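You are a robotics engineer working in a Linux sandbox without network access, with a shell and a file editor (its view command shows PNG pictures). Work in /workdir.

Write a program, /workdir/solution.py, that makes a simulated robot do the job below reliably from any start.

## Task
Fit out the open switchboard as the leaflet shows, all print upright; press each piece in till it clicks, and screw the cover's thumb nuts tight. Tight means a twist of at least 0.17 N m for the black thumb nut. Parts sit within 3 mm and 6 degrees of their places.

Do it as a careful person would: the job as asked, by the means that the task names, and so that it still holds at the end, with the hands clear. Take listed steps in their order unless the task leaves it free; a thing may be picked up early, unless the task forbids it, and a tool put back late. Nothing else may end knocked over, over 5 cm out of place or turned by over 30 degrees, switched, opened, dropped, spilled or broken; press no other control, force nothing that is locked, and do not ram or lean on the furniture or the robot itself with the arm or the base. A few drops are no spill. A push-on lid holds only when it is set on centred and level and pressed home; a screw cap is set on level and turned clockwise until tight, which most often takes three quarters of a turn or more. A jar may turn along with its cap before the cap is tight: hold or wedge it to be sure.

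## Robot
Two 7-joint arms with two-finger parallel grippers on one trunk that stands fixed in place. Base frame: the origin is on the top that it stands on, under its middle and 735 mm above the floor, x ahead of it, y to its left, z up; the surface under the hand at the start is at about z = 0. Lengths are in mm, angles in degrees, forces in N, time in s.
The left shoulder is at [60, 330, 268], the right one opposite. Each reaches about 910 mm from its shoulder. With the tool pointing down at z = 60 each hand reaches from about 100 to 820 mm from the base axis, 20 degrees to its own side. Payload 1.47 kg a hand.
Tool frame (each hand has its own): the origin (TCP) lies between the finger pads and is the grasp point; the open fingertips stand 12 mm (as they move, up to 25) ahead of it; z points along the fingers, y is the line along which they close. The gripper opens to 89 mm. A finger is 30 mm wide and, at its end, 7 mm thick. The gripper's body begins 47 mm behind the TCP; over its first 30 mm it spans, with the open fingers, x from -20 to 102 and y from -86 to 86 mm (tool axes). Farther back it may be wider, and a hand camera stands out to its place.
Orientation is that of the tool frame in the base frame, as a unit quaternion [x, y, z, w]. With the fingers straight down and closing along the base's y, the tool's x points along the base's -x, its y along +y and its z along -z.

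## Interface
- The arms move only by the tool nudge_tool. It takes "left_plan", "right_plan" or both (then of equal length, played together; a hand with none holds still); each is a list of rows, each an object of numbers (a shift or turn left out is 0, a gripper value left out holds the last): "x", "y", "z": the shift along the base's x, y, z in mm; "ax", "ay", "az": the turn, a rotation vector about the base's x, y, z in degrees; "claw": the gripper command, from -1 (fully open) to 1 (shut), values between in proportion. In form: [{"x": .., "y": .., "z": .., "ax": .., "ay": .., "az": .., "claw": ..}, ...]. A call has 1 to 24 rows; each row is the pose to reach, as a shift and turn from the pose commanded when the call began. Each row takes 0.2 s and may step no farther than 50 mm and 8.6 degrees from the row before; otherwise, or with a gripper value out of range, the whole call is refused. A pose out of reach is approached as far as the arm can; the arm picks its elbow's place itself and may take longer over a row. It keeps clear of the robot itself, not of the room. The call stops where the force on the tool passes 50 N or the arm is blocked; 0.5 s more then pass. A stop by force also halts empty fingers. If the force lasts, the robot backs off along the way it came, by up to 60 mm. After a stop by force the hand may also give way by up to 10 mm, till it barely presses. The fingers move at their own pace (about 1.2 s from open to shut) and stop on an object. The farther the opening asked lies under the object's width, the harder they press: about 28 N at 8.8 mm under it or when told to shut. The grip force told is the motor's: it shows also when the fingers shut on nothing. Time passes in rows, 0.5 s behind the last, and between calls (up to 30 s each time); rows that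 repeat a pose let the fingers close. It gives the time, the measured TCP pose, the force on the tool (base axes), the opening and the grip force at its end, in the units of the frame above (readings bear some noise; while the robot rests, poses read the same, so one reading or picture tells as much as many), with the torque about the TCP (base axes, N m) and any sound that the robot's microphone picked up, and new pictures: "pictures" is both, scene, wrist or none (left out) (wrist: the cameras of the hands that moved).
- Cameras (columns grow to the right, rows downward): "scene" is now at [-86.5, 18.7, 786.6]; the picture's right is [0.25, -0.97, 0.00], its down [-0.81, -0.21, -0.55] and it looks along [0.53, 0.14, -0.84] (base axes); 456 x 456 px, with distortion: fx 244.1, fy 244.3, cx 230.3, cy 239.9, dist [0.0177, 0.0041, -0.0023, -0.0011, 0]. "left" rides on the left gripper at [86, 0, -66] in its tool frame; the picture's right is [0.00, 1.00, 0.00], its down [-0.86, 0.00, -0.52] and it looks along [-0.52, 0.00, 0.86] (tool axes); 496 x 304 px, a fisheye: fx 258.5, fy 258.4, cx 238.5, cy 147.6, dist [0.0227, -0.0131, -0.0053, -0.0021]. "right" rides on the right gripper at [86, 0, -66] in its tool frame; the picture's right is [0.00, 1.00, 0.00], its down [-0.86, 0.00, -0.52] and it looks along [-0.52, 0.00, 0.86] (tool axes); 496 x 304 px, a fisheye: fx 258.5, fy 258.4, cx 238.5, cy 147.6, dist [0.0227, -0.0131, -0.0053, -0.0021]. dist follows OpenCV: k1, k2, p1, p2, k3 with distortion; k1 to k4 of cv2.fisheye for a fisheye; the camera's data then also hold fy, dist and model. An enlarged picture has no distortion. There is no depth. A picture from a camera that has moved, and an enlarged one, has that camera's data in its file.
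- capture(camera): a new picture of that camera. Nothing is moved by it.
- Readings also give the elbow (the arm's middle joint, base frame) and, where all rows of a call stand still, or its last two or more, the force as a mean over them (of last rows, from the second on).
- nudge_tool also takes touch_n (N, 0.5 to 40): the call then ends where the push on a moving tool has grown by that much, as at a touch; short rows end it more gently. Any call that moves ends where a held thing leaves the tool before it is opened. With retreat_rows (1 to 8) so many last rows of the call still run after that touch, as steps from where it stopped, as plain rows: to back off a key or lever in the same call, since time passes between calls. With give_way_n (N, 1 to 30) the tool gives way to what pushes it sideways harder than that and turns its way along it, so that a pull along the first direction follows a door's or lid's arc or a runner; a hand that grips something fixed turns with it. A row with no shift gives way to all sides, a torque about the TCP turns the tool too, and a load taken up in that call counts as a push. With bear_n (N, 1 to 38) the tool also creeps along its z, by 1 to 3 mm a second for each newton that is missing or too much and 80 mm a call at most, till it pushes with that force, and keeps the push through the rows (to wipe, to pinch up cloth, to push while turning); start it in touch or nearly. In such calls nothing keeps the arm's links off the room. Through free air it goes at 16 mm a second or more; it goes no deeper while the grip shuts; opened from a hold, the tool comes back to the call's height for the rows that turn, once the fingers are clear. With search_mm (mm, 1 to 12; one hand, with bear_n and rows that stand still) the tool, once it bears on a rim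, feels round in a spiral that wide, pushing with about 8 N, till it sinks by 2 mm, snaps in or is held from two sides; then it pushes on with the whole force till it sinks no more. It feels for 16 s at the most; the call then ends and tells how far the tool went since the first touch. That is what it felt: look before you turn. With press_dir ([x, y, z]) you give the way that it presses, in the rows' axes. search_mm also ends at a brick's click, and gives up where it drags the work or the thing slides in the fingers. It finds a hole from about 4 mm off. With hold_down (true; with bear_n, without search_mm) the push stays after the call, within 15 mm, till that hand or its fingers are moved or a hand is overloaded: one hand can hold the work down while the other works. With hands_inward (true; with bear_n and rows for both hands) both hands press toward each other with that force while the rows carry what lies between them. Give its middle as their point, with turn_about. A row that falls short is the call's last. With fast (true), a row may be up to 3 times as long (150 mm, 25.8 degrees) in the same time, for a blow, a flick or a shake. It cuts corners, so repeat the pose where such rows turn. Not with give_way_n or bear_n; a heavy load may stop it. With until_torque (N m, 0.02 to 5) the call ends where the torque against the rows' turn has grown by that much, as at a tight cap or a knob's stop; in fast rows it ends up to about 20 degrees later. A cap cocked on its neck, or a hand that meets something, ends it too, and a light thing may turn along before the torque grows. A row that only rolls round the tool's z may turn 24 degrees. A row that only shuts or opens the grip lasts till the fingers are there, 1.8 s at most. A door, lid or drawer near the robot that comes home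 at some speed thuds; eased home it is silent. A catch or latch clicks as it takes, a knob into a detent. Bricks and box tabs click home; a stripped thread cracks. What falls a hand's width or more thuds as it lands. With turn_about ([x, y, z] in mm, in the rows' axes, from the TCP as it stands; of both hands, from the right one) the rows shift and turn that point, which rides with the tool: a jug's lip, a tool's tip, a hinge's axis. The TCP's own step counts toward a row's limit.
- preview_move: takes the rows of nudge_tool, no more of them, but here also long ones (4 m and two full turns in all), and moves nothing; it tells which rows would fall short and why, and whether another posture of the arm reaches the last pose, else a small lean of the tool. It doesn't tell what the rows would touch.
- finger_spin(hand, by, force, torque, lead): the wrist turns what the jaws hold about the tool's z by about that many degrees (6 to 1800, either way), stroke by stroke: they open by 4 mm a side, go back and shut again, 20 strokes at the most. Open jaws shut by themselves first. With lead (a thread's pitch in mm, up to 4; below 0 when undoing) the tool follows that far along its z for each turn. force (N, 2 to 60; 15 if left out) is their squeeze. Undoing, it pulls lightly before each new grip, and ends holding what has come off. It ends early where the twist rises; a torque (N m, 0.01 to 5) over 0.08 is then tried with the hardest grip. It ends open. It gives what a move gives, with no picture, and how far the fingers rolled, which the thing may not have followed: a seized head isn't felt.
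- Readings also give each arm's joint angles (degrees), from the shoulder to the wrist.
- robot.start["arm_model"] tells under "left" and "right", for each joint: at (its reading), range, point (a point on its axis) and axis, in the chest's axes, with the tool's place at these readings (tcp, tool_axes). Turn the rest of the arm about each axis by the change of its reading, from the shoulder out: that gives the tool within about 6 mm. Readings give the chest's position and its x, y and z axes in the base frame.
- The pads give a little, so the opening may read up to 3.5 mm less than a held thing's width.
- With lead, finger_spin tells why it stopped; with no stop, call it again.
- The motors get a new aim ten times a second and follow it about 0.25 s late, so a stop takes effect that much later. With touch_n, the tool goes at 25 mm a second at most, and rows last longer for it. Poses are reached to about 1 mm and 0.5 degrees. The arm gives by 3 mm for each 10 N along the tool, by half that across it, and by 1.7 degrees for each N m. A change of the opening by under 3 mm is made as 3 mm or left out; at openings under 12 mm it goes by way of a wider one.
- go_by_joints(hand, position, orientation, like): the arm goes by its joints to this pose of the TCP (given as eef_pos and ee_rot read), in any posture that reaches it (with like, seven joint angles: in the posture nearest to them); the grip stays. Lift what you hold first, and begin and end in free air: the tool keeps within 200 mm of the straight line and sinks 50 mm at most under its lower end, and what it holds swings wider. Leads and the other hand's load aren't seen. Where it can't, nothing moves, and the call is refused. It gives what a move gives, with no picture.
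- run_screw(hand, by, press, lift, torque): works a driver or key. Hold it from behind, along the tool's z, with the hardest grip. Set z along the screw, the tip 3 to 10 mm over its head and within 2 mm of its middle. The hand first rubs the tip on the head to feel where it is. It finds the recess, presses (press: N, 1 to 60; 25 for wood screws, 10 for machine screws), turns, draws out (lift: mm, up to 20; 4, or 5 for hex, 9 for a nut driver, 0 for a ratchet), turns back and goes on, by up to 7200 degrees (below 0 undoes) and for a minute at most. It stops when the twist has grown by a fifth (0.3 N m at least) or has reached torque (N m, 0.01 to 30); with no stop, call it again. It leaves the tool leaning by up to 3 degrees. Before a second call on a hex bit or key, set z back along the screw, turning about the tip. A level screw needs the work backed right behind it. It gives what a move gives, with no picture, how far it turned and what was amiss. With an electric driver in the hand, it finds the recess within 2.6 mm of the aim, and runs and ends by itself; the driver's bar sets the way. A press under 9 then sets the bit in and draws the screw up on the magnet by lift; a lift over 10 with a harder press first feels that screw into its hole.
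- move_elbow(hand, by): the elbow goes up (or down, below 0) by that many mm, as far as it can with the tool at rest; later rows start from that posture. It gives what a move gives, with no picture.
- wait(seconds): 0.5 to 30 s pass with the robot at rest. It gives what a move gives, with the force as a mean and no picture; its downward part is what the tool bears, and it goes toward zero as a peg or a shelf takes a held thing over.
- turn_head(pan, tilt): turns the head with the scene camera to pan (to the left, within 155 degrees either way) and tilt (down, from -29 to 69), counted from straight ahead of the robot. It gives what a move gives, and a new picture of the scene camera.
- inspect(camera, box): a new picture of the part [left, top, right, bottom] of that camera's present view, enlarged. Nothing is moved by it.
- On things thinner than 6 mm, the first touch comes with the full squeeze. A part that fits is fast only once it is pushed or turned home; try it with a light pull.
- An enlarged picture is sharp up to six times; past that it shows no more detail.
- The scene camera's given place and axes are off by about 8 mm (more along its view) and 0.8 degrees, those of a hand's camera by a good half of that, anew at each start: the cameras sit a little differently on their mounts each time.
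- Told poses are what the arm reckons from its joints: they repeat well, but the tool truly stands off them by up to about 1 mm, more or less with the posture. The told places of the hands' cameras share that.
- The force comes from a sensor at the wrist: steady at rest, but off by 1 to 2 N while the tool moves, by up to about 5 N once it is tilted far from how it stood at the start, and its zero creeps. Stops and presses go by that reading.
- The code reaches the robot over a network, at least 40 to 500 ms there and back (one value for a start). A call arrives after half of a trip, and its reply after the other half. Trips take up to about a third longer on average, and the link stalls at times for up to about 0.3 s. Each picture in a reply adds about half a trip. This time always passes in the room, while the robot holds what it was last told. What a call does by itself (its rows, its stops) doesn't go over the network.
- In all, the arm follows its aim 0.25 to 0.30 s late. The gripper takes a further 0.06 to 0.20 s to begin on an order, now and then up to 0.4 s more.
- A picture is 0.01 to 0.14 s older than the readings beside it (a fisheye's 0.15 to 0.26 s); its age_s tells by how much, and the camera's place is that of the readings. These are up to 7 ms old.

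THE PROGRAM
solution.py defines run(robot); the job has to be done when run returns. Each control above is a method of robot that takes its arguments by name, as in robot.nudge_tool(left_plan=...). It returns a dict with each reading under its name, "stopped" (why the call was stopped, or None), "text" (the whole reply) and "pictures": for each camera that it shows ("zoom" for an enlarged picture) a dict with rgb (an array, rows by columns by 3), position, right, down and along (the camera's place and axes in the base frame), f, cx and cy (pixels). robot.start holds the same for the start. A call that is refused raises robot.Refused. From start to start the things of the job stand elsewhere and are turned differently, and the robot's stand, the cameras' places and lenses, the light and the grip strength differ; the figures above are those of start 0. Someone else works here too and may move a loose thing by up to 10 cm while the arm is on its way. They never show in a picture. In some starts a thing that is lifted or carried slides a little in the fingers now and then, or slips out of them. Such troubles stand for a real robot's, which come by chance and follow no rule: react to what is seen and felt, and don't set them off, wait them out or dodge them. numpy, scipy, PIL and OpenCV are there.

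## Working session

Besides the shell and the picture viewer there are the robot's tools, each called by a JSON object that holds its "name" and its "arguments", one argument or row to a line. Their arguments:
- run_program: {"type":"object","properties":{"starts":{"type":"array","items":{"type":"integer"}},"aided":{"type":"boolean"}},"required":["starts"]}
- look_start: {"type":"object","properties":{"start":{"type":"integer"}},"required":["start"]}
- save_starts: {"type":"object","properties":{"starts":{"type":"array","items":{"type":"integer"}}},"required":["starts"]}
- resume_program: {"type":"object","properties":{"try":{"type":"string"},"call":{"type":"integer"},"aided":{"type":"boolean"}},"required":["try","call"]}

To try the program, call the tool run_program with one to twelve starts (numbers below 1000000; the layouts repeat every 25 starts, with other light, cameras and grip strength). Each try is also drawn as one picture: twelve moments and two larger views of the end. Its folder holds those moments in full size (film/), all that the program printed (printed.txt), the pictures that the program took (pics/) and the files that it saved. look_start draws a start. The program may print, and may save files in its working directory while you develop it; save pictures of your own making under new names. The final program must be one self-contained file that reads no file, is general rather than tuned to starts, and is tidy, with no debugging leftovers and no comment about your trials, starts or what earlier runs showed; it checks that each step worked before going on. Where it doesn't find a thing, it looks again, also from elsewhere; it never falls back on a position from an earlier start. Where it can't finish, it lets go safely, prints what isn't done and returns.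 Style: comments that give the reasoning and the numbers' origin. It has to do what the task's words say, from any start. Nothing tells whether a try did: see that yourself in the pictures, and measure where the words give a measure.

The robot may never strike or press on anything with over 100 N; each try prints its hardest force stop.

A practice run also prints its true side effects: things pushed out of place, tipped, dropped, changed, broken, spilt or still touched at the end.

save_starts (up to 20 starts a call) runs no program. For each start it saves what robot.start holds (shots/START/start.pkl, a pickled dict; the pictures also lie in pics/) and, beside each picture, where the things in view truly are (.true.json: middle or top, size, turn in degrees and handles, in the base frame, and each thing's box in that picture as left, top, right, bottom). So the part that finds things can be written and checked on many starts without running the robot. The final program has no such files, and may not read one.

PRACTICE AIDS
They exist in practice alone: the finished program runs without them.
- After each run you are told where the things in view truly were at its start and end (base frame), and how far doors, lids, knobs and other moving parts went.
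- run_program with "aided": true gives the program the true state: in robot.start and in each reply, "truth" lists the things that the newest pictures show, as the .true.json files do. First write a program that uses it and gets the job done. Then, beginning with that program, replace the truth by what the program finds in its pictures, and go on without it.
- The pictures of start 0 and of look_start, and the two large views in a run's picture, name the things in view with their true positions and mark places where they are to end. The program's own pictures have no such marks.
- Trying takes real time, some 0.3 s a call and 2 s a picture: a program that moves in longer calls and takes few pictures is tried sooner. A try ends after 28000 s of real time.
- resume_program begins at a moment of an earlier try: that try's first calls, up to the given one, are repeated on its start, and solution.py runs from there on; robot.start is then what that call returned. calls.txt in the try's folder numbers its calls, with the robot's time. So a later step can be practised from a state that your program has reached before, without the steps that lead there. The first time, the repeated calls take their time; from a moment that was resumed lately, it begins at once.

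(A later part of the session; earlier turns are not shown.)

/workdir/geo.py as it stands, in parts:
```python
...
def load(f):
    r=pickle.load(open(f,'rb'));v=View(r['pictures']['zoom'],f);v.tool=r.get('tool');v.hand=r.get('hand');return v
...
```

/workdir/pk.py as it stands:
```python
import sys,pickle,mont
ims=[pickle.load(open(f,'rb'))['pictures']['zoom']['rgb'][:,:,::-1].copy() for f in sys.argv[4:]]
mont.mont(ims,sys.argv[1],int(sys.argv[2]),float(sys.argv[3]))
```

{"name": "run_program", "arguments": {
  "starts": [19]
}}

```text
start 19: the program ran to its end; ended at 46 s after 35 calls; force stops 0; side effects: none; picture: runs/011_start19/film.png
truly, at the start (base frame, mm): grey front cover middle [712.0, 622.0, 11.0], turned 135.0 degrees; cable entry plate middle [778.0, 305.0, 5.0], turned -105.0 degrees; red main switch middle [377.0, 53.0, 18.0], turned 174.0 degrees; black leakage switch middle [145.0, 236.0, 18.0], turned 123.0 degrees; surge protector base middle [271.0, 95.0, 18.0], turned 141.0 degrees; orange surge cartridge middle [293.0, -16.0, 7.0], turned 23.0 degrees; orange surge cartridge middle [210.0, 146.0, 7.0], turned 109.0 degrees; green circuit breaker middle [457.0, 48.0, 38.0], turned 45.0 degrees; green circuit breaker middle [305.0, 218.0, 38.0], turned 43.0 degrees; blue circuit breaker middle [498.0, 68.0, 38.0], turned 39.0 degrees; yellow circuit breaker middle [380.0, 125.0, 38.0], turned 45.0 degrees; blue circuit breaker middle [411.0, 175.0, 38.0], turned 65.0 degrees; yellow circuit breaker middle [328.0, 271.0, 38.0], turned 53.0 degrees; blue neutral bar middle [599.0, 194.0, 5.0], turned -37.0 degrees; green earth bar middle [531.0, 114.0, 5.0], turned -76.0 degrees; black thumb nut middle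 [823.0, 388.0, 9.0], turned 20.0 degrees
truly, at the end (base frame, mm): grey front cover middle [712.0, 622.0, 11.0], turned 135.0 degrees; cable entry plate middle [778.0, 305.0, 5.0], turned -105.0 degrees; red main switch middle [377.0, 53.0, 18.0], turned 174.0 degrees; black leakage switch middle [145.0, 236.0, 18.0], turned 123.0 degrees; surge protector base middle [271.0, 95.0, 18.0], turned 141.0 degrees; orange surge cartridge middle [293.0, -16.0, 7.0], turned 23.0 degrees; orange surge cartridge middle [210.0, 146.0, 7.0], turned 109.0 degrees; green circuit breaker middle [457.0, 48.0, 38.0], turned 45.0 degrees; green circuit breaker middle [305.0, 218.0, 38.0], turned 43.0 degrees; blue circuit breaker middle [498.0, 68.0, 38.0], turned 39.0 degrees; yellow circuit breaker middle [380.0, 125.0, 38.0], turned 45.0 degrees; blue circuit breaker middle [411.0, 175.0, 38.0], turned 65.0 degrees; yellow circuit breaker middle [328.0, 271.0, 38.0], turned 53.0 degrees; blue neutral bar middle [599.0, 194.0, 5.0], turned -37.0 degrees; green earth bar middle [531.0, 114.0, 5.0], turned -76.0 degrees; black thumb nut middle [823.0, 388.0, 9.0], turned 20.0 degrees
short left None [624.0, 549.7, 355.8] [712. 556. 367.]
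short right None [408.7, 218.0, 357.5] [411. 245. 366.]
13:27:39 42
(0, 0, 0) [500.4, 380.6, 200.1] [0.925, 0.381, 0.002, 0.0] [-0.1, 0.0, -0.2] 32.1
(0, 0, 0) [500.4, 380.6, 200.1] [0.925, 0.381, 0.002, 0.0] [-0.1, 0.0, -0.3] 33.2
(0.5, 0, 0) [500.4, 380.7, 200.1] [0.925, 0.381, 0.002, 0.0] [0.0, 0.0, -0.2] 34.3
(0.5, 0, 0) [501.3, 380.8, 200.3] [0.925, 0.381, 0.001, 0.0] [0.0, 0.0, -0.1] 35.3
(-0.5, 0, 0) [500.5, 380.6, 200.2] [0.924, 0.382, 0.002, 0.0] [0.1, -0.1, -0.3] 36.4
(-0.5, 0, 0) [500.5, 380.6, 200.1] [0.925, 0.381, 0.002, 0.0] [0.0, -0.2, -0.2] 37.5
(0, 1, 0) [500.1, 381.7, 200.3] [0.924, 0.382, 0.002, 0.0] [-0.1, -0.1, -0.1] 38.6
(0, -1, 0) [500.2, 381.6, 200.3] [0.925, 0.381, 0.002, 0.0] [0.0, -0.2, -0.2] 39.7
(0, 0, -1) [500.1, 381.5, 199.3] [0.924, 0.382, 0.002, 0.0] [0.1, -0.2, -0.2] 40.8
(0, 0, -30) [499.5, 381.2, 169.1] [0.925, 0.381, 0.001, 0.0] [0.1, 0.0, 0.1] 41.9
(0, 0, 30) [500.1, 381.3, 199.4] [0.925, 0.381, 0.003, 0.001] [0.2, 0.0, -0.3] 42.9
(20, 20, 0) [519.8, 400.6, 199.1] [0.925, 0.381, 0.0, 0.001] [0.0, -0.3, 0.2] 44.0
(-20, -20, 0) [499.3, 381.7, 198.9] [0.924, 0.383, 0.003, 0.0] [0.0, 0.3, -0.2] 45.1
(0, 0, 0) [500.0, 381.2, 198.8] [0.925, 0.381, 0.002, 0.0] [0.0, -0.2, -0.2] 46.2
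```

```bash
cd /workdir; R=runs/011_start19; python3 pk.py v/a.png 4 .7 $R/[rl][0-9].pkl; python3 -c "
import pickle
for l in pickle.load(open('$R/log.pkl','rb')):print(l[0],l[1],l[3])"
```

```text
left [624.0, 549.7, 355.8] [-23.2, 47.9, 22.6, 25.1, -26.0, 114.6, 149.1]
right [408.7, 218.0, 357.5] [49.1, 34.4, 14.0, 50.7, -5.6, 87.7, -151.5]
left [603.4, 454.8, 375.1] [-36.2, 31.5, 44.6, 55.7, -25.3, 106.5, 67.6]
right [543.2, 161.2, 336.4] [23.1, 43.0, 18.4, 50.5, 30.0, 81.9, -122.0]
left [647.4, 383.3, 354.6] [-74.0, 12.9, 73.5, 98.7, -9.1, 55.0, -9.5]
right [378.2, -64.4, 342.2] [13.8, 3.4, 14.6, 95.0, 19.1, 102.2, -152.8]
left [471.7, 405.7, 356.6] [-70.9, -27.4, 38.0, 119.1, 39.9, 81.4, -85.9]
right [268.2, 66.6, 341.9] [22.5, -0.2, 23.2, 102.3, 31.1, 90.7, -140.3]
left [538.0, 254.5, 359.2] [-70.0, -25.6, 59.0, 110.0, 39.3, 75.4, -64.3]
right [260.3, -380.2, 330.0] [33.3, -62.8, -23.2, 139.8, -21.1, 100.4, -161.5]
left [404.1, 112.4, 362.0] [-48.1, -50.8, 47.3, 120.8, 49.6, 89.1, -52.2]
left [309.4, 250.9, 366.8] [-42.6, -59.1, 24.2, 133.5, 34.4, 100.3, -67.2]
left [401.6, 465.0, 335.9] [-56.0, -34.3, 9.2, 138.4, 46.8, 74.7, -78.3]
```

View /workdir/v/a.png

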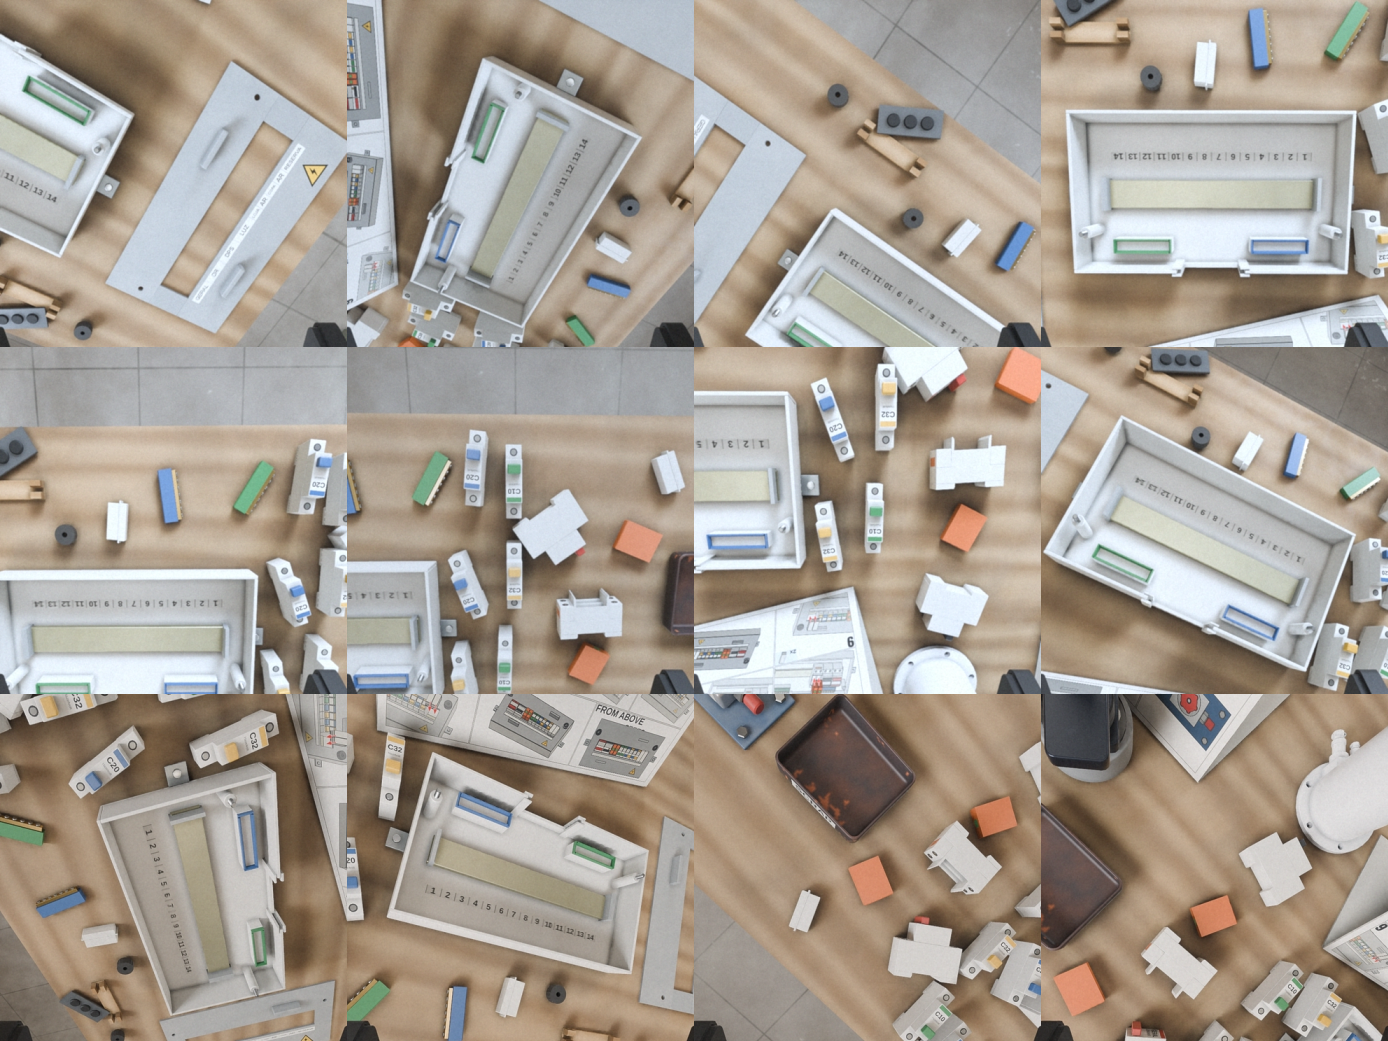

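```bash
cd /workdir; ls; cat base.py; cat survey.py
```

```text
base.py
boxfit.pkl
fitbox.py
fitbox2.py
fitcover.py
fitparts.py
fitparts2.py
geo.py
gm.py
kin.py
lay.py
mont.py
mos.py
partfit.pkl
pics
pk.py
runs
shots
solution.py
start0
survey.py
t2.py
tab.py
tri.py
v
import numpy as np, pickle, cv2
from scipy.spatial.transform import Rotation as Rot
DOWN=np.array([[-1,0,0],[0,1,0],[0,0,-1.]])
def Rz(a): return Rot.from_euler('z',a,degrees=True).as_matrix()
def Ry(a): return Rot.from_euler('y',a,degrees=True).as_matrix()
def Rx(a): return Rot.from_euler('x',a,degrees=True).as_matrix()
def down(yaw,tilt=0): return Rz(yaw)@Ry(-tilt)@DOWN
def quat(R): return Rot.from_matrix(R).as_quat().tolist()
class B:
    def __init__(s,robot):
        s.r=robot; s.last=robot.start; s.n=0
    def pose(s,h):
        return np.array(s.last[h+'_eef_pos']),Rot.from_quat(s.last[h+'_ee_rot']).as_matrix()
    def call(s,name,**k):
        r=getattr(s.r,name)(**k)
        if 'left_eef_pos' in r: s.last=r
        return r
    def joints(s,h,p,R,**k):
        try:
            r=s.call('go_by_joints',hand=h,position=list(map(float,p)),orientation=quat(R),**k)
            pass
        except s.r.Refused as e: print('refused',e)
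    def move(s,h,p,R=None,claw=None,step=45,**k):
        p0,R0=s.pose(h)
        if R is None:R=R0
        d=np.array(p,float)-p0; rv=Rot.from_matrix(R@R0.T).as_rotvec(degrees=True)
        n=max(1,int(np.ceil(max(np.linalg.norm(d)/step,np.linalg.norm(rv)/8))))
        rows=[]
        for i in range(1,n+1):
            a=d*i/n;b=rv*i/n
            row=dict(x=a[0],y=a[1],z=a[2],ax=b[0],ay=b[1],az=b[2])
            if claw is not None: row['claw']=claw
            rows.append({q:float(w) for q,w in row.items()})
        r=s.call('nudge_tool',**{h+'_plan':rows},**k)
        pass
        return r
    def save(s,name,r):
        pickle.dump(r,open(name+'.pkl','wb'))
        for c,p in r['pictures'].items():
            cv2.imwrite(f'{name}_{c}.png',p['rgb'][:,:,::-1])
CAMP=np.array([86.,0,-66])
def fish(p,P):
    q=(np.atleast_2d(P)-p['position'])@np.array([p['right'],p['down'],p['along']]).T
    r=np.hypot(q[:,0],q[:,1])+1e-9; t=np.arctan2(r,q[:,2]); k=p['dist']
    td=t*(1+k[0]*t**2+k[1]*t**4+k[2]*t**6+k[3]*t**8)
    return np.c_[q[:,0]/r*td*p['f']+p['cx'],q[:,1]/r*td*p['fy']+p['cy']]
def uv(u,v,z=0): return np.array([(u-v)*.70711,(u+v)*.70711,z])
class C(B):
    def __init__(s,robot):
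        B.__init__(s,robot); s.cam={}
        for h in('left','right'):
            p=robot.start['pictures'][h]; t,R=s.pose(h)
            s.cam[h]=(R.T@(p['position']-t),R.T@np.array([p['right'],p['down'],p['along']]).T,p)
    def now(s,h):
        t,R=s.pose(h); c,A,p=s.cam[h]; A=R@A
        return dict(p,position=t+R@c,right=A[:,0],down=A[:,1],along=A[:,2])
    def aim(s,target,dist,yaw,lean,up=8):
        # camera `dist` from target, sight line leaning `lean` from vertical; target `up` deg above picture centre
        R=down(yaw,lean-31+up); d=Rz(yaw)@np.array([np.sin(np.radians(lean)),0,-np.cos(np.radians(lean))])
        return np.array(target)-d*dist-R@CAMP,R
    def zoom(s,h,P,size,name):
        c=s.now(h); x,y=fish(c,P)[0]; w=size/np.linalg.norm(P-c['position'])*c['f']/2
        box=[int(max(0,x-w)),int(max(0,y-w)),int(min(496,x+w)),int(min(304,y+w))]
        try: r=s.r.inspect(camera=h,box=box)
        except s.r.Refused as e: print(name,box,e); return
        r['tool']=s.pose(h); r['hand']=h; r['q']=s.last[h+'_joint angles']; s.save(name,r)
import numpy as np, pickle, cv2
from scipy.spatial.transform import Rotation as Rot
DOWN=np.array([[-1,0,0],[0,1,0],[0,0,-1.]])
def Rz(a): return Rot.from_euler('z',a,degrees=True).as_matrix()
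def Ry(a): return Rot.from_euler('y',a,degrees=True).as_matrix()
def Rx(a): return Rot.from_euler('x',a,degrees=True).as_matrix()
def down(yaw,tilt=0): return Rz(yaw)@Ry(-tilt)@DOWN
def quat(R): return Rot.from_matrix(R).as_quat().tolist()
class B:
    def __init__(s,robot):
        s.r=robot; s.last=robot.start; s.n=0
    def pose(s,h):
        return np.array(s.last[h+'_eef_pos']),Rot.from_quat(s.last[h+'_ee_rot']).as_matrix()
    def call(s,name,**k):
        r=getattr(s.r,name)(**k)
        if 'left_eef_pos' in r: s.last=r
        return r
    def joints(s,h,p,R,**k):
        try:
            r=s.call('go_by_joints',hand=h,position=list(map(float,p)),orientation=quat(R),**k)
            pass
        except s.r.Refused as e: print('refused',e)
    def move(s,h,p,R=None,claw=None,step=45,**k):
        p0,R0=s.pose(h)
        if R is None:R=R0
        d=np.array(p,float)-p0; rv=Rot.from_matrix(R@R0.T).as_rotvec(degrees=True)
        n=max(1,int(np.ceil(max(np.linalg.norm(d)/step,np.linalg.norm(rv)/8))))
        rows=[]
        for i in range(1,n+1):
            a=d*i/n;b=rv*i/n
            row=dict(x=a[0],y=a[1],z=a[2],ax=b[0],ay=b[1],az=b[2])
            if claw is not None: row['claw']=claw
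            rows.append({q:float(w) for q,w in row.items()})
        r=s.call('nudge_tool',**{h+'_plan':rows},**k)
        pass
        return r
    def save(s,name,r):
        pickle.dump(r,open(name+'.pkl','wb'))
        for c,p in r['pictures'].items():
            cv2.imwrite(f'{name}_{c}.png',p['rgb'][:,:,::-1])
CAMP=np.array([86.,0,-66])
def fish(p,P):
    q=(np.atleast_2d(P)-p['position'])@np.array([p['right'],p['down'],p['along']]).T
    r=np.hypot(q[:,0],q[:,1])+1e-9; t=np.arctan2(r,q[:,2]); k=p['dist']
    td=t*(1+k[0]*t**2+k[1]*t**4+k[2]*t**6+k[3]*t**8)
    return np.c_[q[:,0]/r*td*p['f']+p['cx'],q[:,1]/r*td*p['fy']+p['cy']]
def uv(u,v,z=0): return np.array([(u-v)*.70711,(u+v)*.70711,z])
class C(B):
    def __init__(s,robot):
        B.__init__(s,robot); s.cam={}
        for h in('left','right'):
            p=robot.start['pictures'][h]; t,R=s.pose(h)
            s.cam[h]=(R.T@(p['position']-t),R.T@np.array([p['right'],p['down'],p['along']]).T,p)
    def now(s,h):
        t,R=s.pose(h); c,A,p=s.cam[h]; A=R@A
        return dict(p,position=t+R@c,right=A[:,0],down=A[:,1],along=A[:,2])
    def aim(s,target,dist,yaw,lean,up=8):
        # camera `dist` from target, sight line leaning `lean` from vertical; target `up` deg above picture centre
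        R=down(yaw,lean-31+up); d=Rz(yaw)@np.array([np.sin(np.radians(lean)),0,-np.cos(np.radians(lean))])
        return np.array(target)-d*dist-R@CAMP,R
    def zoom(s,h,P,size,name):
        c=s.now(h); x,y=fish(c,P)[0]; w=size/np.linalg.norm(P-c['position'])*c['f']/2
        box=[int(max(0,x-w)),int(max(0,y-w)),int(min(496,x+w)),int(min(304,y+w))]
        try: r=s.r.inspect(camera=h,box=box)
        except s.r.Refused as e: print(name,box,e); return
        r['tool']=s.pose(h); r['hand']=h; r['q']=s.last[h+'_joint angles']; s.save(name,r)
import time
def view_pose(cam,target,yaw,up=8):
    d=np.array(target,float)-cam;d/=np.linalg.norm(d);ax=np.cross([0,0,-1],d);s=np.linalg.norm(ax)
    R=Rot.from_rotvec(ax/(s+1e-9)*np.arcsin(s)).as_matrix()@down(yaw,up-31)
    return cam-R@CAMP,R
def both(b,**goals):
    D={};n=1
    for h,(p,R) in goals.items():
        p0,R0=b.pose(h);D[h]=np.r_[p-p0,Rot.from_matrix(R@R0.T).as_rotvec(degrees=True)]
        n=max(n,int(np.ceil(max(np.linalg.norm(D[h][:3])/48,np.linalg.norm(D[h][3:])/8.3))))
    r=b.call('nudge_tool',**{h+'_plan':[dict(zip(('x','y','z','ax','ay','az'),map(float,d*i/n))) for i in range(1,n+1)] for h,d in D.items()})
    for h,(p,R) in goals.items():
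        if r['stopped'] or np.linalg.norm(np.array(r[h+'_eef_pos'])-p)>5: print('short',h,r['stopped'],r[h+'_eef_pos'],p.round())
        b.log.append((h,r[h+'_eef_pos'],r[h+'_ee_rot'],r[h+'_joint angles']))
def shot(b,h,name):
    r=b.r.inspect(camera=h,box=[128,0,348,220]); r['tool']=b.pose(h); r['hand']=h; pickle.dump(r,open(name+'.pkl','wb'))
def V(c,t,yaw): return view_pose(uv(*c),uv(*t),yaw)
def run(robot):
    b=C(robot); b.log=[]; t0=time.time()
    seq=[dict(left=V((860,-50,450),(930,-110),-20),right=V((370,-110,420),(620,-100),35)),
         dict(left=V((830,-80,440),(640,-100),-110),right=V((450,-250,430),(620,-100),-30)),
         dict(left=V((760,-230,450),(760,-230),-190),right=V((180,-290,440),(200,-220),0)),
         dict(left=V((620,-100,450),(620,-100),135),right=V((190,-130,440),(230,-10),0)),
         dict(left=V((560,-260,450),(560,-230),135),right=(np.array([260,-380,330.]),down(0))),
         dict(left=V((370,-270,450),(350,-220),135)),
         dict(left=V((400,-110,450),(380,-30),135)),
         dict(left=V((640,30,440),(620,-120),-200))]
    for k,g in enumerate(seq):
        both(b,**g)
        for h in g:
            if not(h=='right' and k==4): shot(b,h,f'{h[0]}{k}')
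    pickle.dump(b.log,open('log.pkl','wb'))
    print(time.strftime('%H:%M:%S',time.gmtime(t0)),round(time.time()-t0))
```

```bash
cd /workdir; cat geo.py; cat kin.py; cat lay.py; cat mont.py; cat pk.py
```

```text
"""offline measuring kit: parametric box models fitted to picture edges"""
import pickle,numpy as np,cv2
from scipy.spatial.transform import Rotation as Rot
from scipy.optimize import least_squares
def Rz(a): return Rot.from_euler('z',a,degrees=True).as_matrix()
class View:
    def __init__(s,z,name=''):
        s.rgb=z['rgb'];s.pos=np.array(z['position'],float);A=np.array([z['right'],z['down'],z['along']],float)
        U,_,V=np.linalg.svd(A);s.A=U@V;s.f=z['f'];s.c=np.array([z['cx'],z['cy']]);s.name=name
        s.img=cv2.GaussianBlur(np.sqrt(s.rgb.astype('f')*255),(0,0),0.8)
    def cam(s,d):
        return s.pos+d[:3]@s.A, Rot.from_rotvec(d[3:6],degrees=True).as_matrix()@s.A
    def proj(s,P,d):
        p,A=s.cam(d);q=(P-p)@A.T;return q[:,:2]/q[:,2:]*s.f+s.c
def load(f):
    r=pickle.load(open(f,'rb'));v=View(r['pictures']['zoom'],f);v.tool=r.get('tool');v.hand=r.get('hand');return v
def inside(B,P):
    return ((P[:,None]>B[None,:,0::2])&(P[:,None]<B[None,:,1::2])).all(-1)
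def samples(B,col,step=2.0):
    I=[];W=[];T=[]
    for i,b in enumerate(B):
        for ax in range(3):
            L=b[2*ax+1]-b[2*ax];n=int(L/step)
            if L<1.5: continue
            n=max(n,1)
            for a in(0,1):
                for c in(0,1):
                    w=np.zeros((n,3));w[:,ax]=(np.arange(n)+.5)/n;w[:,(ax+1)%3]=a;w[:,(ax+2)%3]=c
                    W.append(w);I+= [i]*n;T+=[ax]*n
    I=np.array(I);W=np.vstack(W);T=np.array(T);P=B[I,0::2]+W*(B[I,1::2]-B[I,0::2]);E=np.eye(3)
    ids={c:k+1 for k,c in enumerate(set(col))};cid=np.array([ids[c] for c in col])
    Q=[]
    for a,c in((1,1),(1,-1),(-1,-1),(-1,1)):
        m=inside(B,P+0.01*(a*E[(T+1)%3]+c*E[(T+2)%3]));Q.append(np.where(m.any(1),cid[len(B)-1-m[:,::-1].argmax(1)],0))
    Q=np.array(Q).T;n=(Q>0).sum(1);S=np.sort(Q,1)
    k=(n==1)|(n==3)|((n==2)&(S[:,2]!=S[:,3]))
    return I[k],W[k],T[k]
def visible(B,P,o):
    d=o-P;d/=np.linalg.norm(d,axis=1)[:,None];d=np.where(abs(d)<1e-9,1e-9,d);S=P+0.3*d
    t0=(B[None,:,0::2]-S[:,None])/d[:,None];t1=(B[None,:,1::2]-S[:,None])/d[:,None]
    lo=np.minimum(t0,t1).max(-1);hi=np.maximum(t0,t1).min(-1)
    return ~((lo<hi)&(hi>0)).any(1)
def peaks(v,p,n,R):
    t=np.arange(-R-1,R+1.01,0.5);X=p[:,None]+t[None,:,None]*n[:,None];tt=np.c_[-n[:,1],n[:,0]][:,None]
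    pr=sum(cv2.remap(v.img,*( (X+k*tt).astype('f').transpose(2,0,1)),cv2.INTER_LINEAR,borderMode=cv2.BORDER_REPLICATE) for k in(-1.5,0,1.5))/3
    g=np.linalg.norm(pr[:,2:]-pr[:,:-2],axis=2);t=t[1:-1]
    a,b,c=g[:,:-2],g[:,1:-1],g[:,2:];m=(b>a)&(b>=c)&(b>1.5)
    off=t[1:-1]+0.25*(a-c)/np.minimum(a-2*b+c,-1e-6)
    return np.where(m,off,1e3),np.where(m,np.minimum(b,15)/15,0)
def fit(views,build,x0,free,prior={},rounds=((8,4),(5,2),(3,1),(2,.7)),step=2.0,per_view=(.3,.03),skip=None,verbose=True):
    """build(x)->list of (boxes,colours,R,t); x dict; camera error in x['c0'..'c5']"""
    x=dict(x0);free=list(free)
    for k in range(6):x.setdefault(f'c{k}',0.)
    groups=sorted({tuple(v.pos.round(-1)) for v in views});gi=[groups.index(tuple(v.pos.round(-1))) for v in views]
    if per_view:
        for g in range(len(groups)):
            for k in range(6): x.setdefault(f'v{g}_{k}',0.);free.append(f'v{g}_{k}');prior=dict(prior,**{f'v{g}_{k}':(0,per_view[k//3])})
    def dcam(x,j): return np.array([x[f'c{k}']+x.get(f'v{gi[j]}_{k}',0) for k in range(6)])
    def world(x,S):
        return [(lambda B:(B[I,0::2]+W*(B[I,1::2]-B[I,0::2]))@R.T+t)(np.array(B,float)) for (B,col,R,t),(I,W,T) in zip(build(x),S)]
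    for R_,sg in rounds:
        M=build(x);S=[samples(np.array(B,float),col,step) for B,col,R,t in M];Pw=np.vstack(world(x,S))
        Tw=np.vstack([R.T[T] for (B,col,R,t),(I,W,T) in zip(M,S)]);terms=[]
        for j,v in enumerate(views):
            d=dcam(x,j);o=v.cam(d)[0];p=v.proj(Pw,d);ok=(p>R_+2).all(1)&(p<np.array(v.rgb.shape[1::-1])-R_-3).all(1)
            for B,col,R,t in M: ok[ok]&=visible(np.array(B,float),(Pw[ok]-t)@R,(o-t)@R)
            idx=np.where(ok)[0]
            if not len(idx): continue
            tt=v.proj(Pw[idx]+Tw[idx],d)-p[idx];n=np.c_[-tt[:,1],tt[:,0]];n/=np.linalg.norm(n,axis=1)[:,None]
            terms.append((j,idx,p[idx],n,*peaks(v,p[idx],n,R_)))
        def res(x):
            P=world(x,S);P=np.vstack(P);return [((views[j].proj(P[idx],dcam(x,j))-p)*n).sum(1) for j,idx,p,n,_,_ in terms]
        r0=np.concatenate(res(x));J=np.array([(np.concatenate(res(dict(x,**{k:x[k]+.02})))-r0)/.02 for k in free]).T
        off=np.vstack([t[4] for t in terms]);w0=np.vstack([t[5] for t in terms]);dx=np.zeros(len(free))
        pw=np.array([1/prior[k][1]**2 if k in prior else 1/9. for k in free]);pm=np.array([prior[k][0]-x[k] if k in prior else 0 for k in free])
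        for it in range(12):
            e=off-(r0+J@dx)[:,None];L=w0*np.exp(-e**2/2/sg**2);W=L/(L.sum(1,keepdims=True)+.1);w=W.sum(1)/sg**2*.1;tg=(W*np.where(w0>0,off,0)).sum(1)/(W.sum(1)+1e-9)
            H=J.T@(J*w[:,None])+np.diag(pw);dx=np.linalg.solve(H,J.T@(w*(tg-r0))+pw*pm)
        for k,d in zip(free,dx):x[k]+=d
        if verbose:print('round',R_,'n',len(w),'inl',W.sum(1).mean().round(2),'rms',np.sqrt((W*np.where(w0>0,e,0)**2).sum()/W.sum()).round(2))
    sd=dict(zip(free,np.sqrt(np.diag(np.linalg.inv(H)))))
    ims=[]
    for j,idx,p,n,_,_ in terms:
        v=views[j];im=cv2.resize(v.rgb[:,:,::-1],None,fx=2,fy=2,interpolation=cv2.INTER_CUBIC)
        for q in v.proj(np.vstack(world(x,S))[idx],dcam(x,j)):cv2.circle(im,(int(q[0]*32+8),int(q[1]*32+8)),12,(255,0,255),-1,cv2.LINE_AA,4)
        ims.append(im)
    return x,sd,ims
import pickle,numpy as np
from scipy.spatial.transform import Rotation as Rot
from base import *
class Arm:
    def __init__(s,start,h):
        m=start['arm_model'][h];s.at=np.array(m['at']);s.pt=np.array(m['point'])+start['chest position'];s.ax=np.array(m['axis']);s.ax/=np.linalg.norm(s.ax,axis=1)[:,None]
        s.tcp=np.array(m['tcp'])+start['chest position'];s.R=np.array(m['tool_axes']).T;s.rng=np.array(m['range'])
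    def fk(s,q):
        R=np.eye(3);t=np.zeros(3);P=[];A=[]
        Rs=Rot.from_rotvec(s.ax*(q-s.at)[:,None],degrees=True).as_matrix()
        for p,a,r in zip(s.pt,s.ax,Rs):
            P.append(R@p+t);A.append(R@a);t=t+R@(p-r@p);R=R@r
        return R@s.tcp+t,R@s.R,np.array(P),np.array(A)
    def ik(s,q,p,R,w=np.ones(7),n=4):
        q=np.array(q,float)
        for _ in range(n):
            t,Rt,P,A=s.fk(q);J=np.r_[np.cross(A,t-P).T/1000,A.T]*w
            e=np.r_[(p-t)/1000,Rot.from_matrix(R@Rt.T).as_rotvec()]
            q+=w*np.degrees(J.T@np.linalg.solve(J@J.T+1e-6*np.eye(6),e))
        return q
if __name__=='__main__':
    st=pickle.load(open('shots/7/start.pkl','rb'));L=pickle.load(open('runs/009_start7/log.pkl','rb'));a=Arm(st,'left')
    np.set_printoptions(precision=1,suppress=True,linewidth=200)
    print(a.fk(np.zeros(7)));print(Arm(st,'right').fk(np.zeros(7))[2:])
    for l0,l1 in zip(L[2:-1],L[3:]):
        q=np.array(l0[3]);p0=np.array(l0[1]);R0=Rot.from_quat(l0[2]);p1=np.array(l1[1]);R1=Rot.from_quat(l1[2]);rv=(R1*R0.inv()).as_rotvec()
        for f in np.linspace(0,1,20): q=a.ik(q,p0+f*(p1-p0),(Rot.from_rotvec(rv*f)*R0).as_matrix())
        print(q,np.array(l1[3]),'fk err',np.linalg.norm(a.fk(np.array(l1[3]))[0]-p1).round(1),'elbow',a.fk(np.array(l1[3]))[2][3])
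    for s in range(0,25,3):
        st=pickle.load(open(f'shots/{s}/start.pkl','rb'));print(s,st['pictures']['scene']['position'],st['left_joint angles'],st['right_joint angles'])
import json,cv2,numpy as np,collections
def truth(s):
    T={}
    for c in ('scene','left','right'):
        for t in json.load(open(f'shots/{s}/pics/000_{c}.true.json'))['things']:
            T[(t['name'],tuple(t['centre']))]=t
    return list(T.values())
if __name__=='__main__':
    D=collections.defaultdict(list)
    for s in range(25):
        T=truth(s)
        print(s,len(T),''.join(t['name'][0] for t in T if 'breaker' in t['name']),end=' | ')
        for t in T: D[t['name']].append((s,t))
    print()
    for n,L in D.items():
        c=np.array([t['centre'] for s,t in L])
        u=(c[:,0]+c[:,1])*.7071;v=(c[:,1]-c[:,0])*.7071
        print(n,len(L),'u',u.min().round(),u.max().round(),'v',v.min().round(),v.max().round())
        print('    poses',dict(collections.Counter((t['tilt'],tuple(t['foot_top_z'])) for s,t in L)))
        print('    odd',[(s,t['tilt'],t['foot_top_z']) for s,t in L if t['tilt'] not in (0,90) or t['foot_top_z'][0]>1])
        print('    yaw',sorted(int(t['yaw']) for s,t in L))
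import sys,cv2,numpy as np
def mont(files,out,cols=3,scale=1.0,labels=True):
    ims=[cv2.imread(f) if isinstance(f,str) else f for f in files]
    ims=[cv2.resize(i,None,fx=scale,fy=scale,interpolation=cv2.INTER_CUBIC if scale>1 else cv2.INTER_AREA) for i in ims]
    h=max(i.shape[0] for i in ims);w=max(i.shape[1] for i in ims)
    rows=(len(ims)+cols-1)//cols
    M=np.zeros((rows*h,cols*w,3),np.uint8)
    for k,i in enumerate(ims):
        r,c=divmod(k,cols)
        M[r*h:r*h+i.shape[0],c*w:c*w+i.shape[1]]=i
        if labels and isinstance(files[k],str):
            cv2.putText(M,'/'.join(files[k].split('/')[-3::2])[-30:],(c*w+3,r*h+12),0,0.4,(0,255,255),1)
    cv2.imwrite(out,M)
if __name__=='__main__':
    mont(sys.argv[4:],sys.argv[1],int(sys.argv[2]),float(sys.argv[3]))
import sys,pickle,mont
ims=[pickle.load(open(f,'rb'))['pictures']['zoom']['rgb'][:,:,::-1].copy() for f in sys.argv[4:]]
mont.mont(ims,sys.argv[1],int(sys.argv[2]),float(sys.argv[3]))
```

View /workdir/start0/pics/000_scene.png

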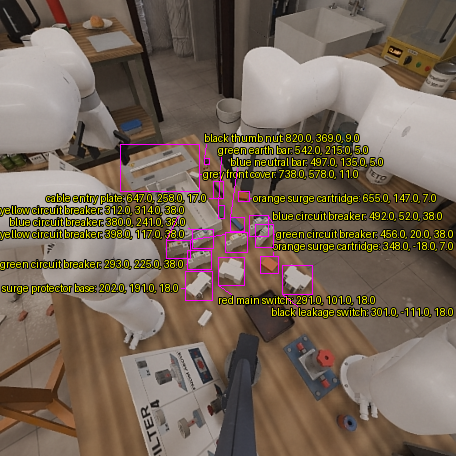

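```bash
cd /workdir; ls runs/011_start19; python3 pk.py v/s19.png 4 0.8 runs/011_start19/l?.pkl runs/011_start19/r?.pkl; cat runs/011_start19/calls.txt | cut -c1-150; cat shots/0/pics/000_scene.true.json | head -80
```

```text
calls.txt
film
film.png
l0.pkl
l1.pkl
l2.pkl
l3.pkl
l4.pkl
l5.pkl
l6.pkl
l7.pkl
log.pkl
pics
printed.txt
r0.pkl
r1.pkl
r2.pkl
r3.pkl
solution.py
1 2.4 s nudge_tool
2 2.8 s inspect
3 3.3 s inspect
4 6.7 s nudge_tool
5 7.0 s inspect
6 7.6 s inspect
7 10.7 s nudge_tool
8 11.1 s inspect
9 11.6 s inspect
10 14.5 s nudge_tool
11 14.9 s inspect
12 15.4 s inspect
13 19.2 s nudge_tool
14 19.6 s inspect
15 21.6 s nudge_tool
16 21.9 s inspect
17 23.8 s nudge_tool
18 24.1 s inspect
19 26.9 s nudge_tool
20 27.3 s inspect
21 30.3 s nudge_tool
22 32.1 s nudge_tool
23 33.2 s nudge_tool
24 34.3 s nudge_tool
25 35.3 s nudge_tool
26 36.4 s nudge_tool
27 37.5 s nudge_tool
28 38.6 s nudge_tool
29 39.7 s nudge_tool
30 40.8 s nudge_tool
31 41.9 s nudge_tool
32 42.9 s nudge_tool
33 44.0 s nudge_tool
34 45.1 s nudge_tool
35 46.2 s nudge_tool
{"time_s": 0.0, "things": [{"name": "grey front cover", "centre": [738.0, 578.0, 11.0], "size": [324.0, 186.0, 22.0], "yaw": 135.0, "tilt": 0, "foot_top_z": [0.0, 22.0], "box": [120, 144, 199, 191]}, {"name": "cable entry plate", "centre": [647.0, 258.0, 17.0], "size": [80.0, 10.0, 34.0], "yaw": 45.0, "tilt": 0, "foot_top_z": [0.0, 35.0], "box": [213, 181, 223, 198]}, {"name": "red main switch", "centre": [291.0, 101.0, 18.0], "size": [36.0, 80.0, 75.0], "yaw": -5.0, "tilt": 90, "foot_top_z": [0.0, 36.0], "box": [218, 257, 244, 285]}, {"name": "black leakage switch", "centre": [301.0, -111.0, 18.0], "size": [36.0, 80.0, 75.0], "yaw": 158.0, "tilt": 90, "foot_top_z": [0.0, 36.0], "box": [282, 265, 312, 294]}, {"name": "surge protector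 base", "centre": [202.0, 191.0, 18.0], "size": [36.0, 80.0, 56.0], "yaw": 71.0, "tilt": 90, "foot_top_z": [0.0, 36.0], "box": [185, 271, 212, 300]}, {"name": "orange surge cartridge", "centre": [348.0, -18.0, 7.0], "size": [14.0, 39.0, 50.0], "yaw": 65.0, "tilt": 90, "foot_top_z": [0.0, 14.0], "box": [260, 256, 278, 273]}, {"name": "orange surge cartridge", "centre": [655.0, 147.0, 7.0], "size": [14.0, 39.0, 50.0], "yaw": -105.0, "tilt": 90, "foot_top_z": [0.0, 14.0], "box": [238, 191, 249, 201]}, {"name": "green circuit breaker", "centre": [456.0, 20.0, 38.0], "size": [18.0, 80.0, 75.0], "yaw": 61.0, "tilt": 0, "foot_top_z": [0.0, 75.0], "box": [255, 224, 273, 247]}, {"name": "green circuit breaker", "centre": [293.0, 225.0, 38.0], "size": [18.0, 80.0, 75.0], "yaw": 40.0, "tilt": 0, "foot_top_z": [0.0, 75.0], "box": [187, 250, 211, 269]}, {"name": "blue circuit breaker", "centre": [492.0, 52.0, 38.0], "size": [18.0, 80.0, 75.0], "yaw": 47.0, "tilt": 0, "foot_top_z": [0.0, 75.0], "box": [249, 215, 268, 236]}, {"name": "yellow circuit breaker", "centre": [398.0, 117.0, 38.0], "size": [18.0, 80.0, 75.0], "yaw": 42.0, "tilt": 0, "foot_top_z": [0.0, 75.0], "box": [225, 232, 247, 252]}, {"name": "blue circuit breaker", "centre": [380.0, 241.0, 38.0], "size": [18.0, 80.0, 75.0], "yaw": 50.0, "tilt": 8, "foot_top_z": [0.0, 77.0], "box": [192, 229, 213, 248]}, {"name": "yellow circuit breaker", "centre": [312.0, 314.0, 38.0], "size": [18.0, 80.0, 75.0], "yaw": 32.0, "tilt": 0, "foot_top_z": [0.0, 75.0], "box": [166, 240, 190, 258]}, {"name": "blue neutral bar", "centre": [497.0, 135.0, 5.0], "size": [64.0, 11.0, 22.0], "yaw": 52.0, "tilt": 90, "foot_top_z": [0.0, 11.0], "box": [230, 217, 244, 231]}, {"name": "green earth bar", "centre": [542.0, 215.0, 5.0], "size": [64.0, 11.0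, 22.0], "yaw": -171.0, "tilt": 90, "foot_top_z": [0.0, 11.0], "box": [218, 205, 224, 218]}, {"name": "black thumb nut", "centre": [820.0, 369.0, 9.0], "size": [25.0, 25.0, 17.0], "yaw": 63.0, "tilt": 0, "foot_top_z": [0.0, 17.0], "box": [204, 158, 209, 164]}]}
```

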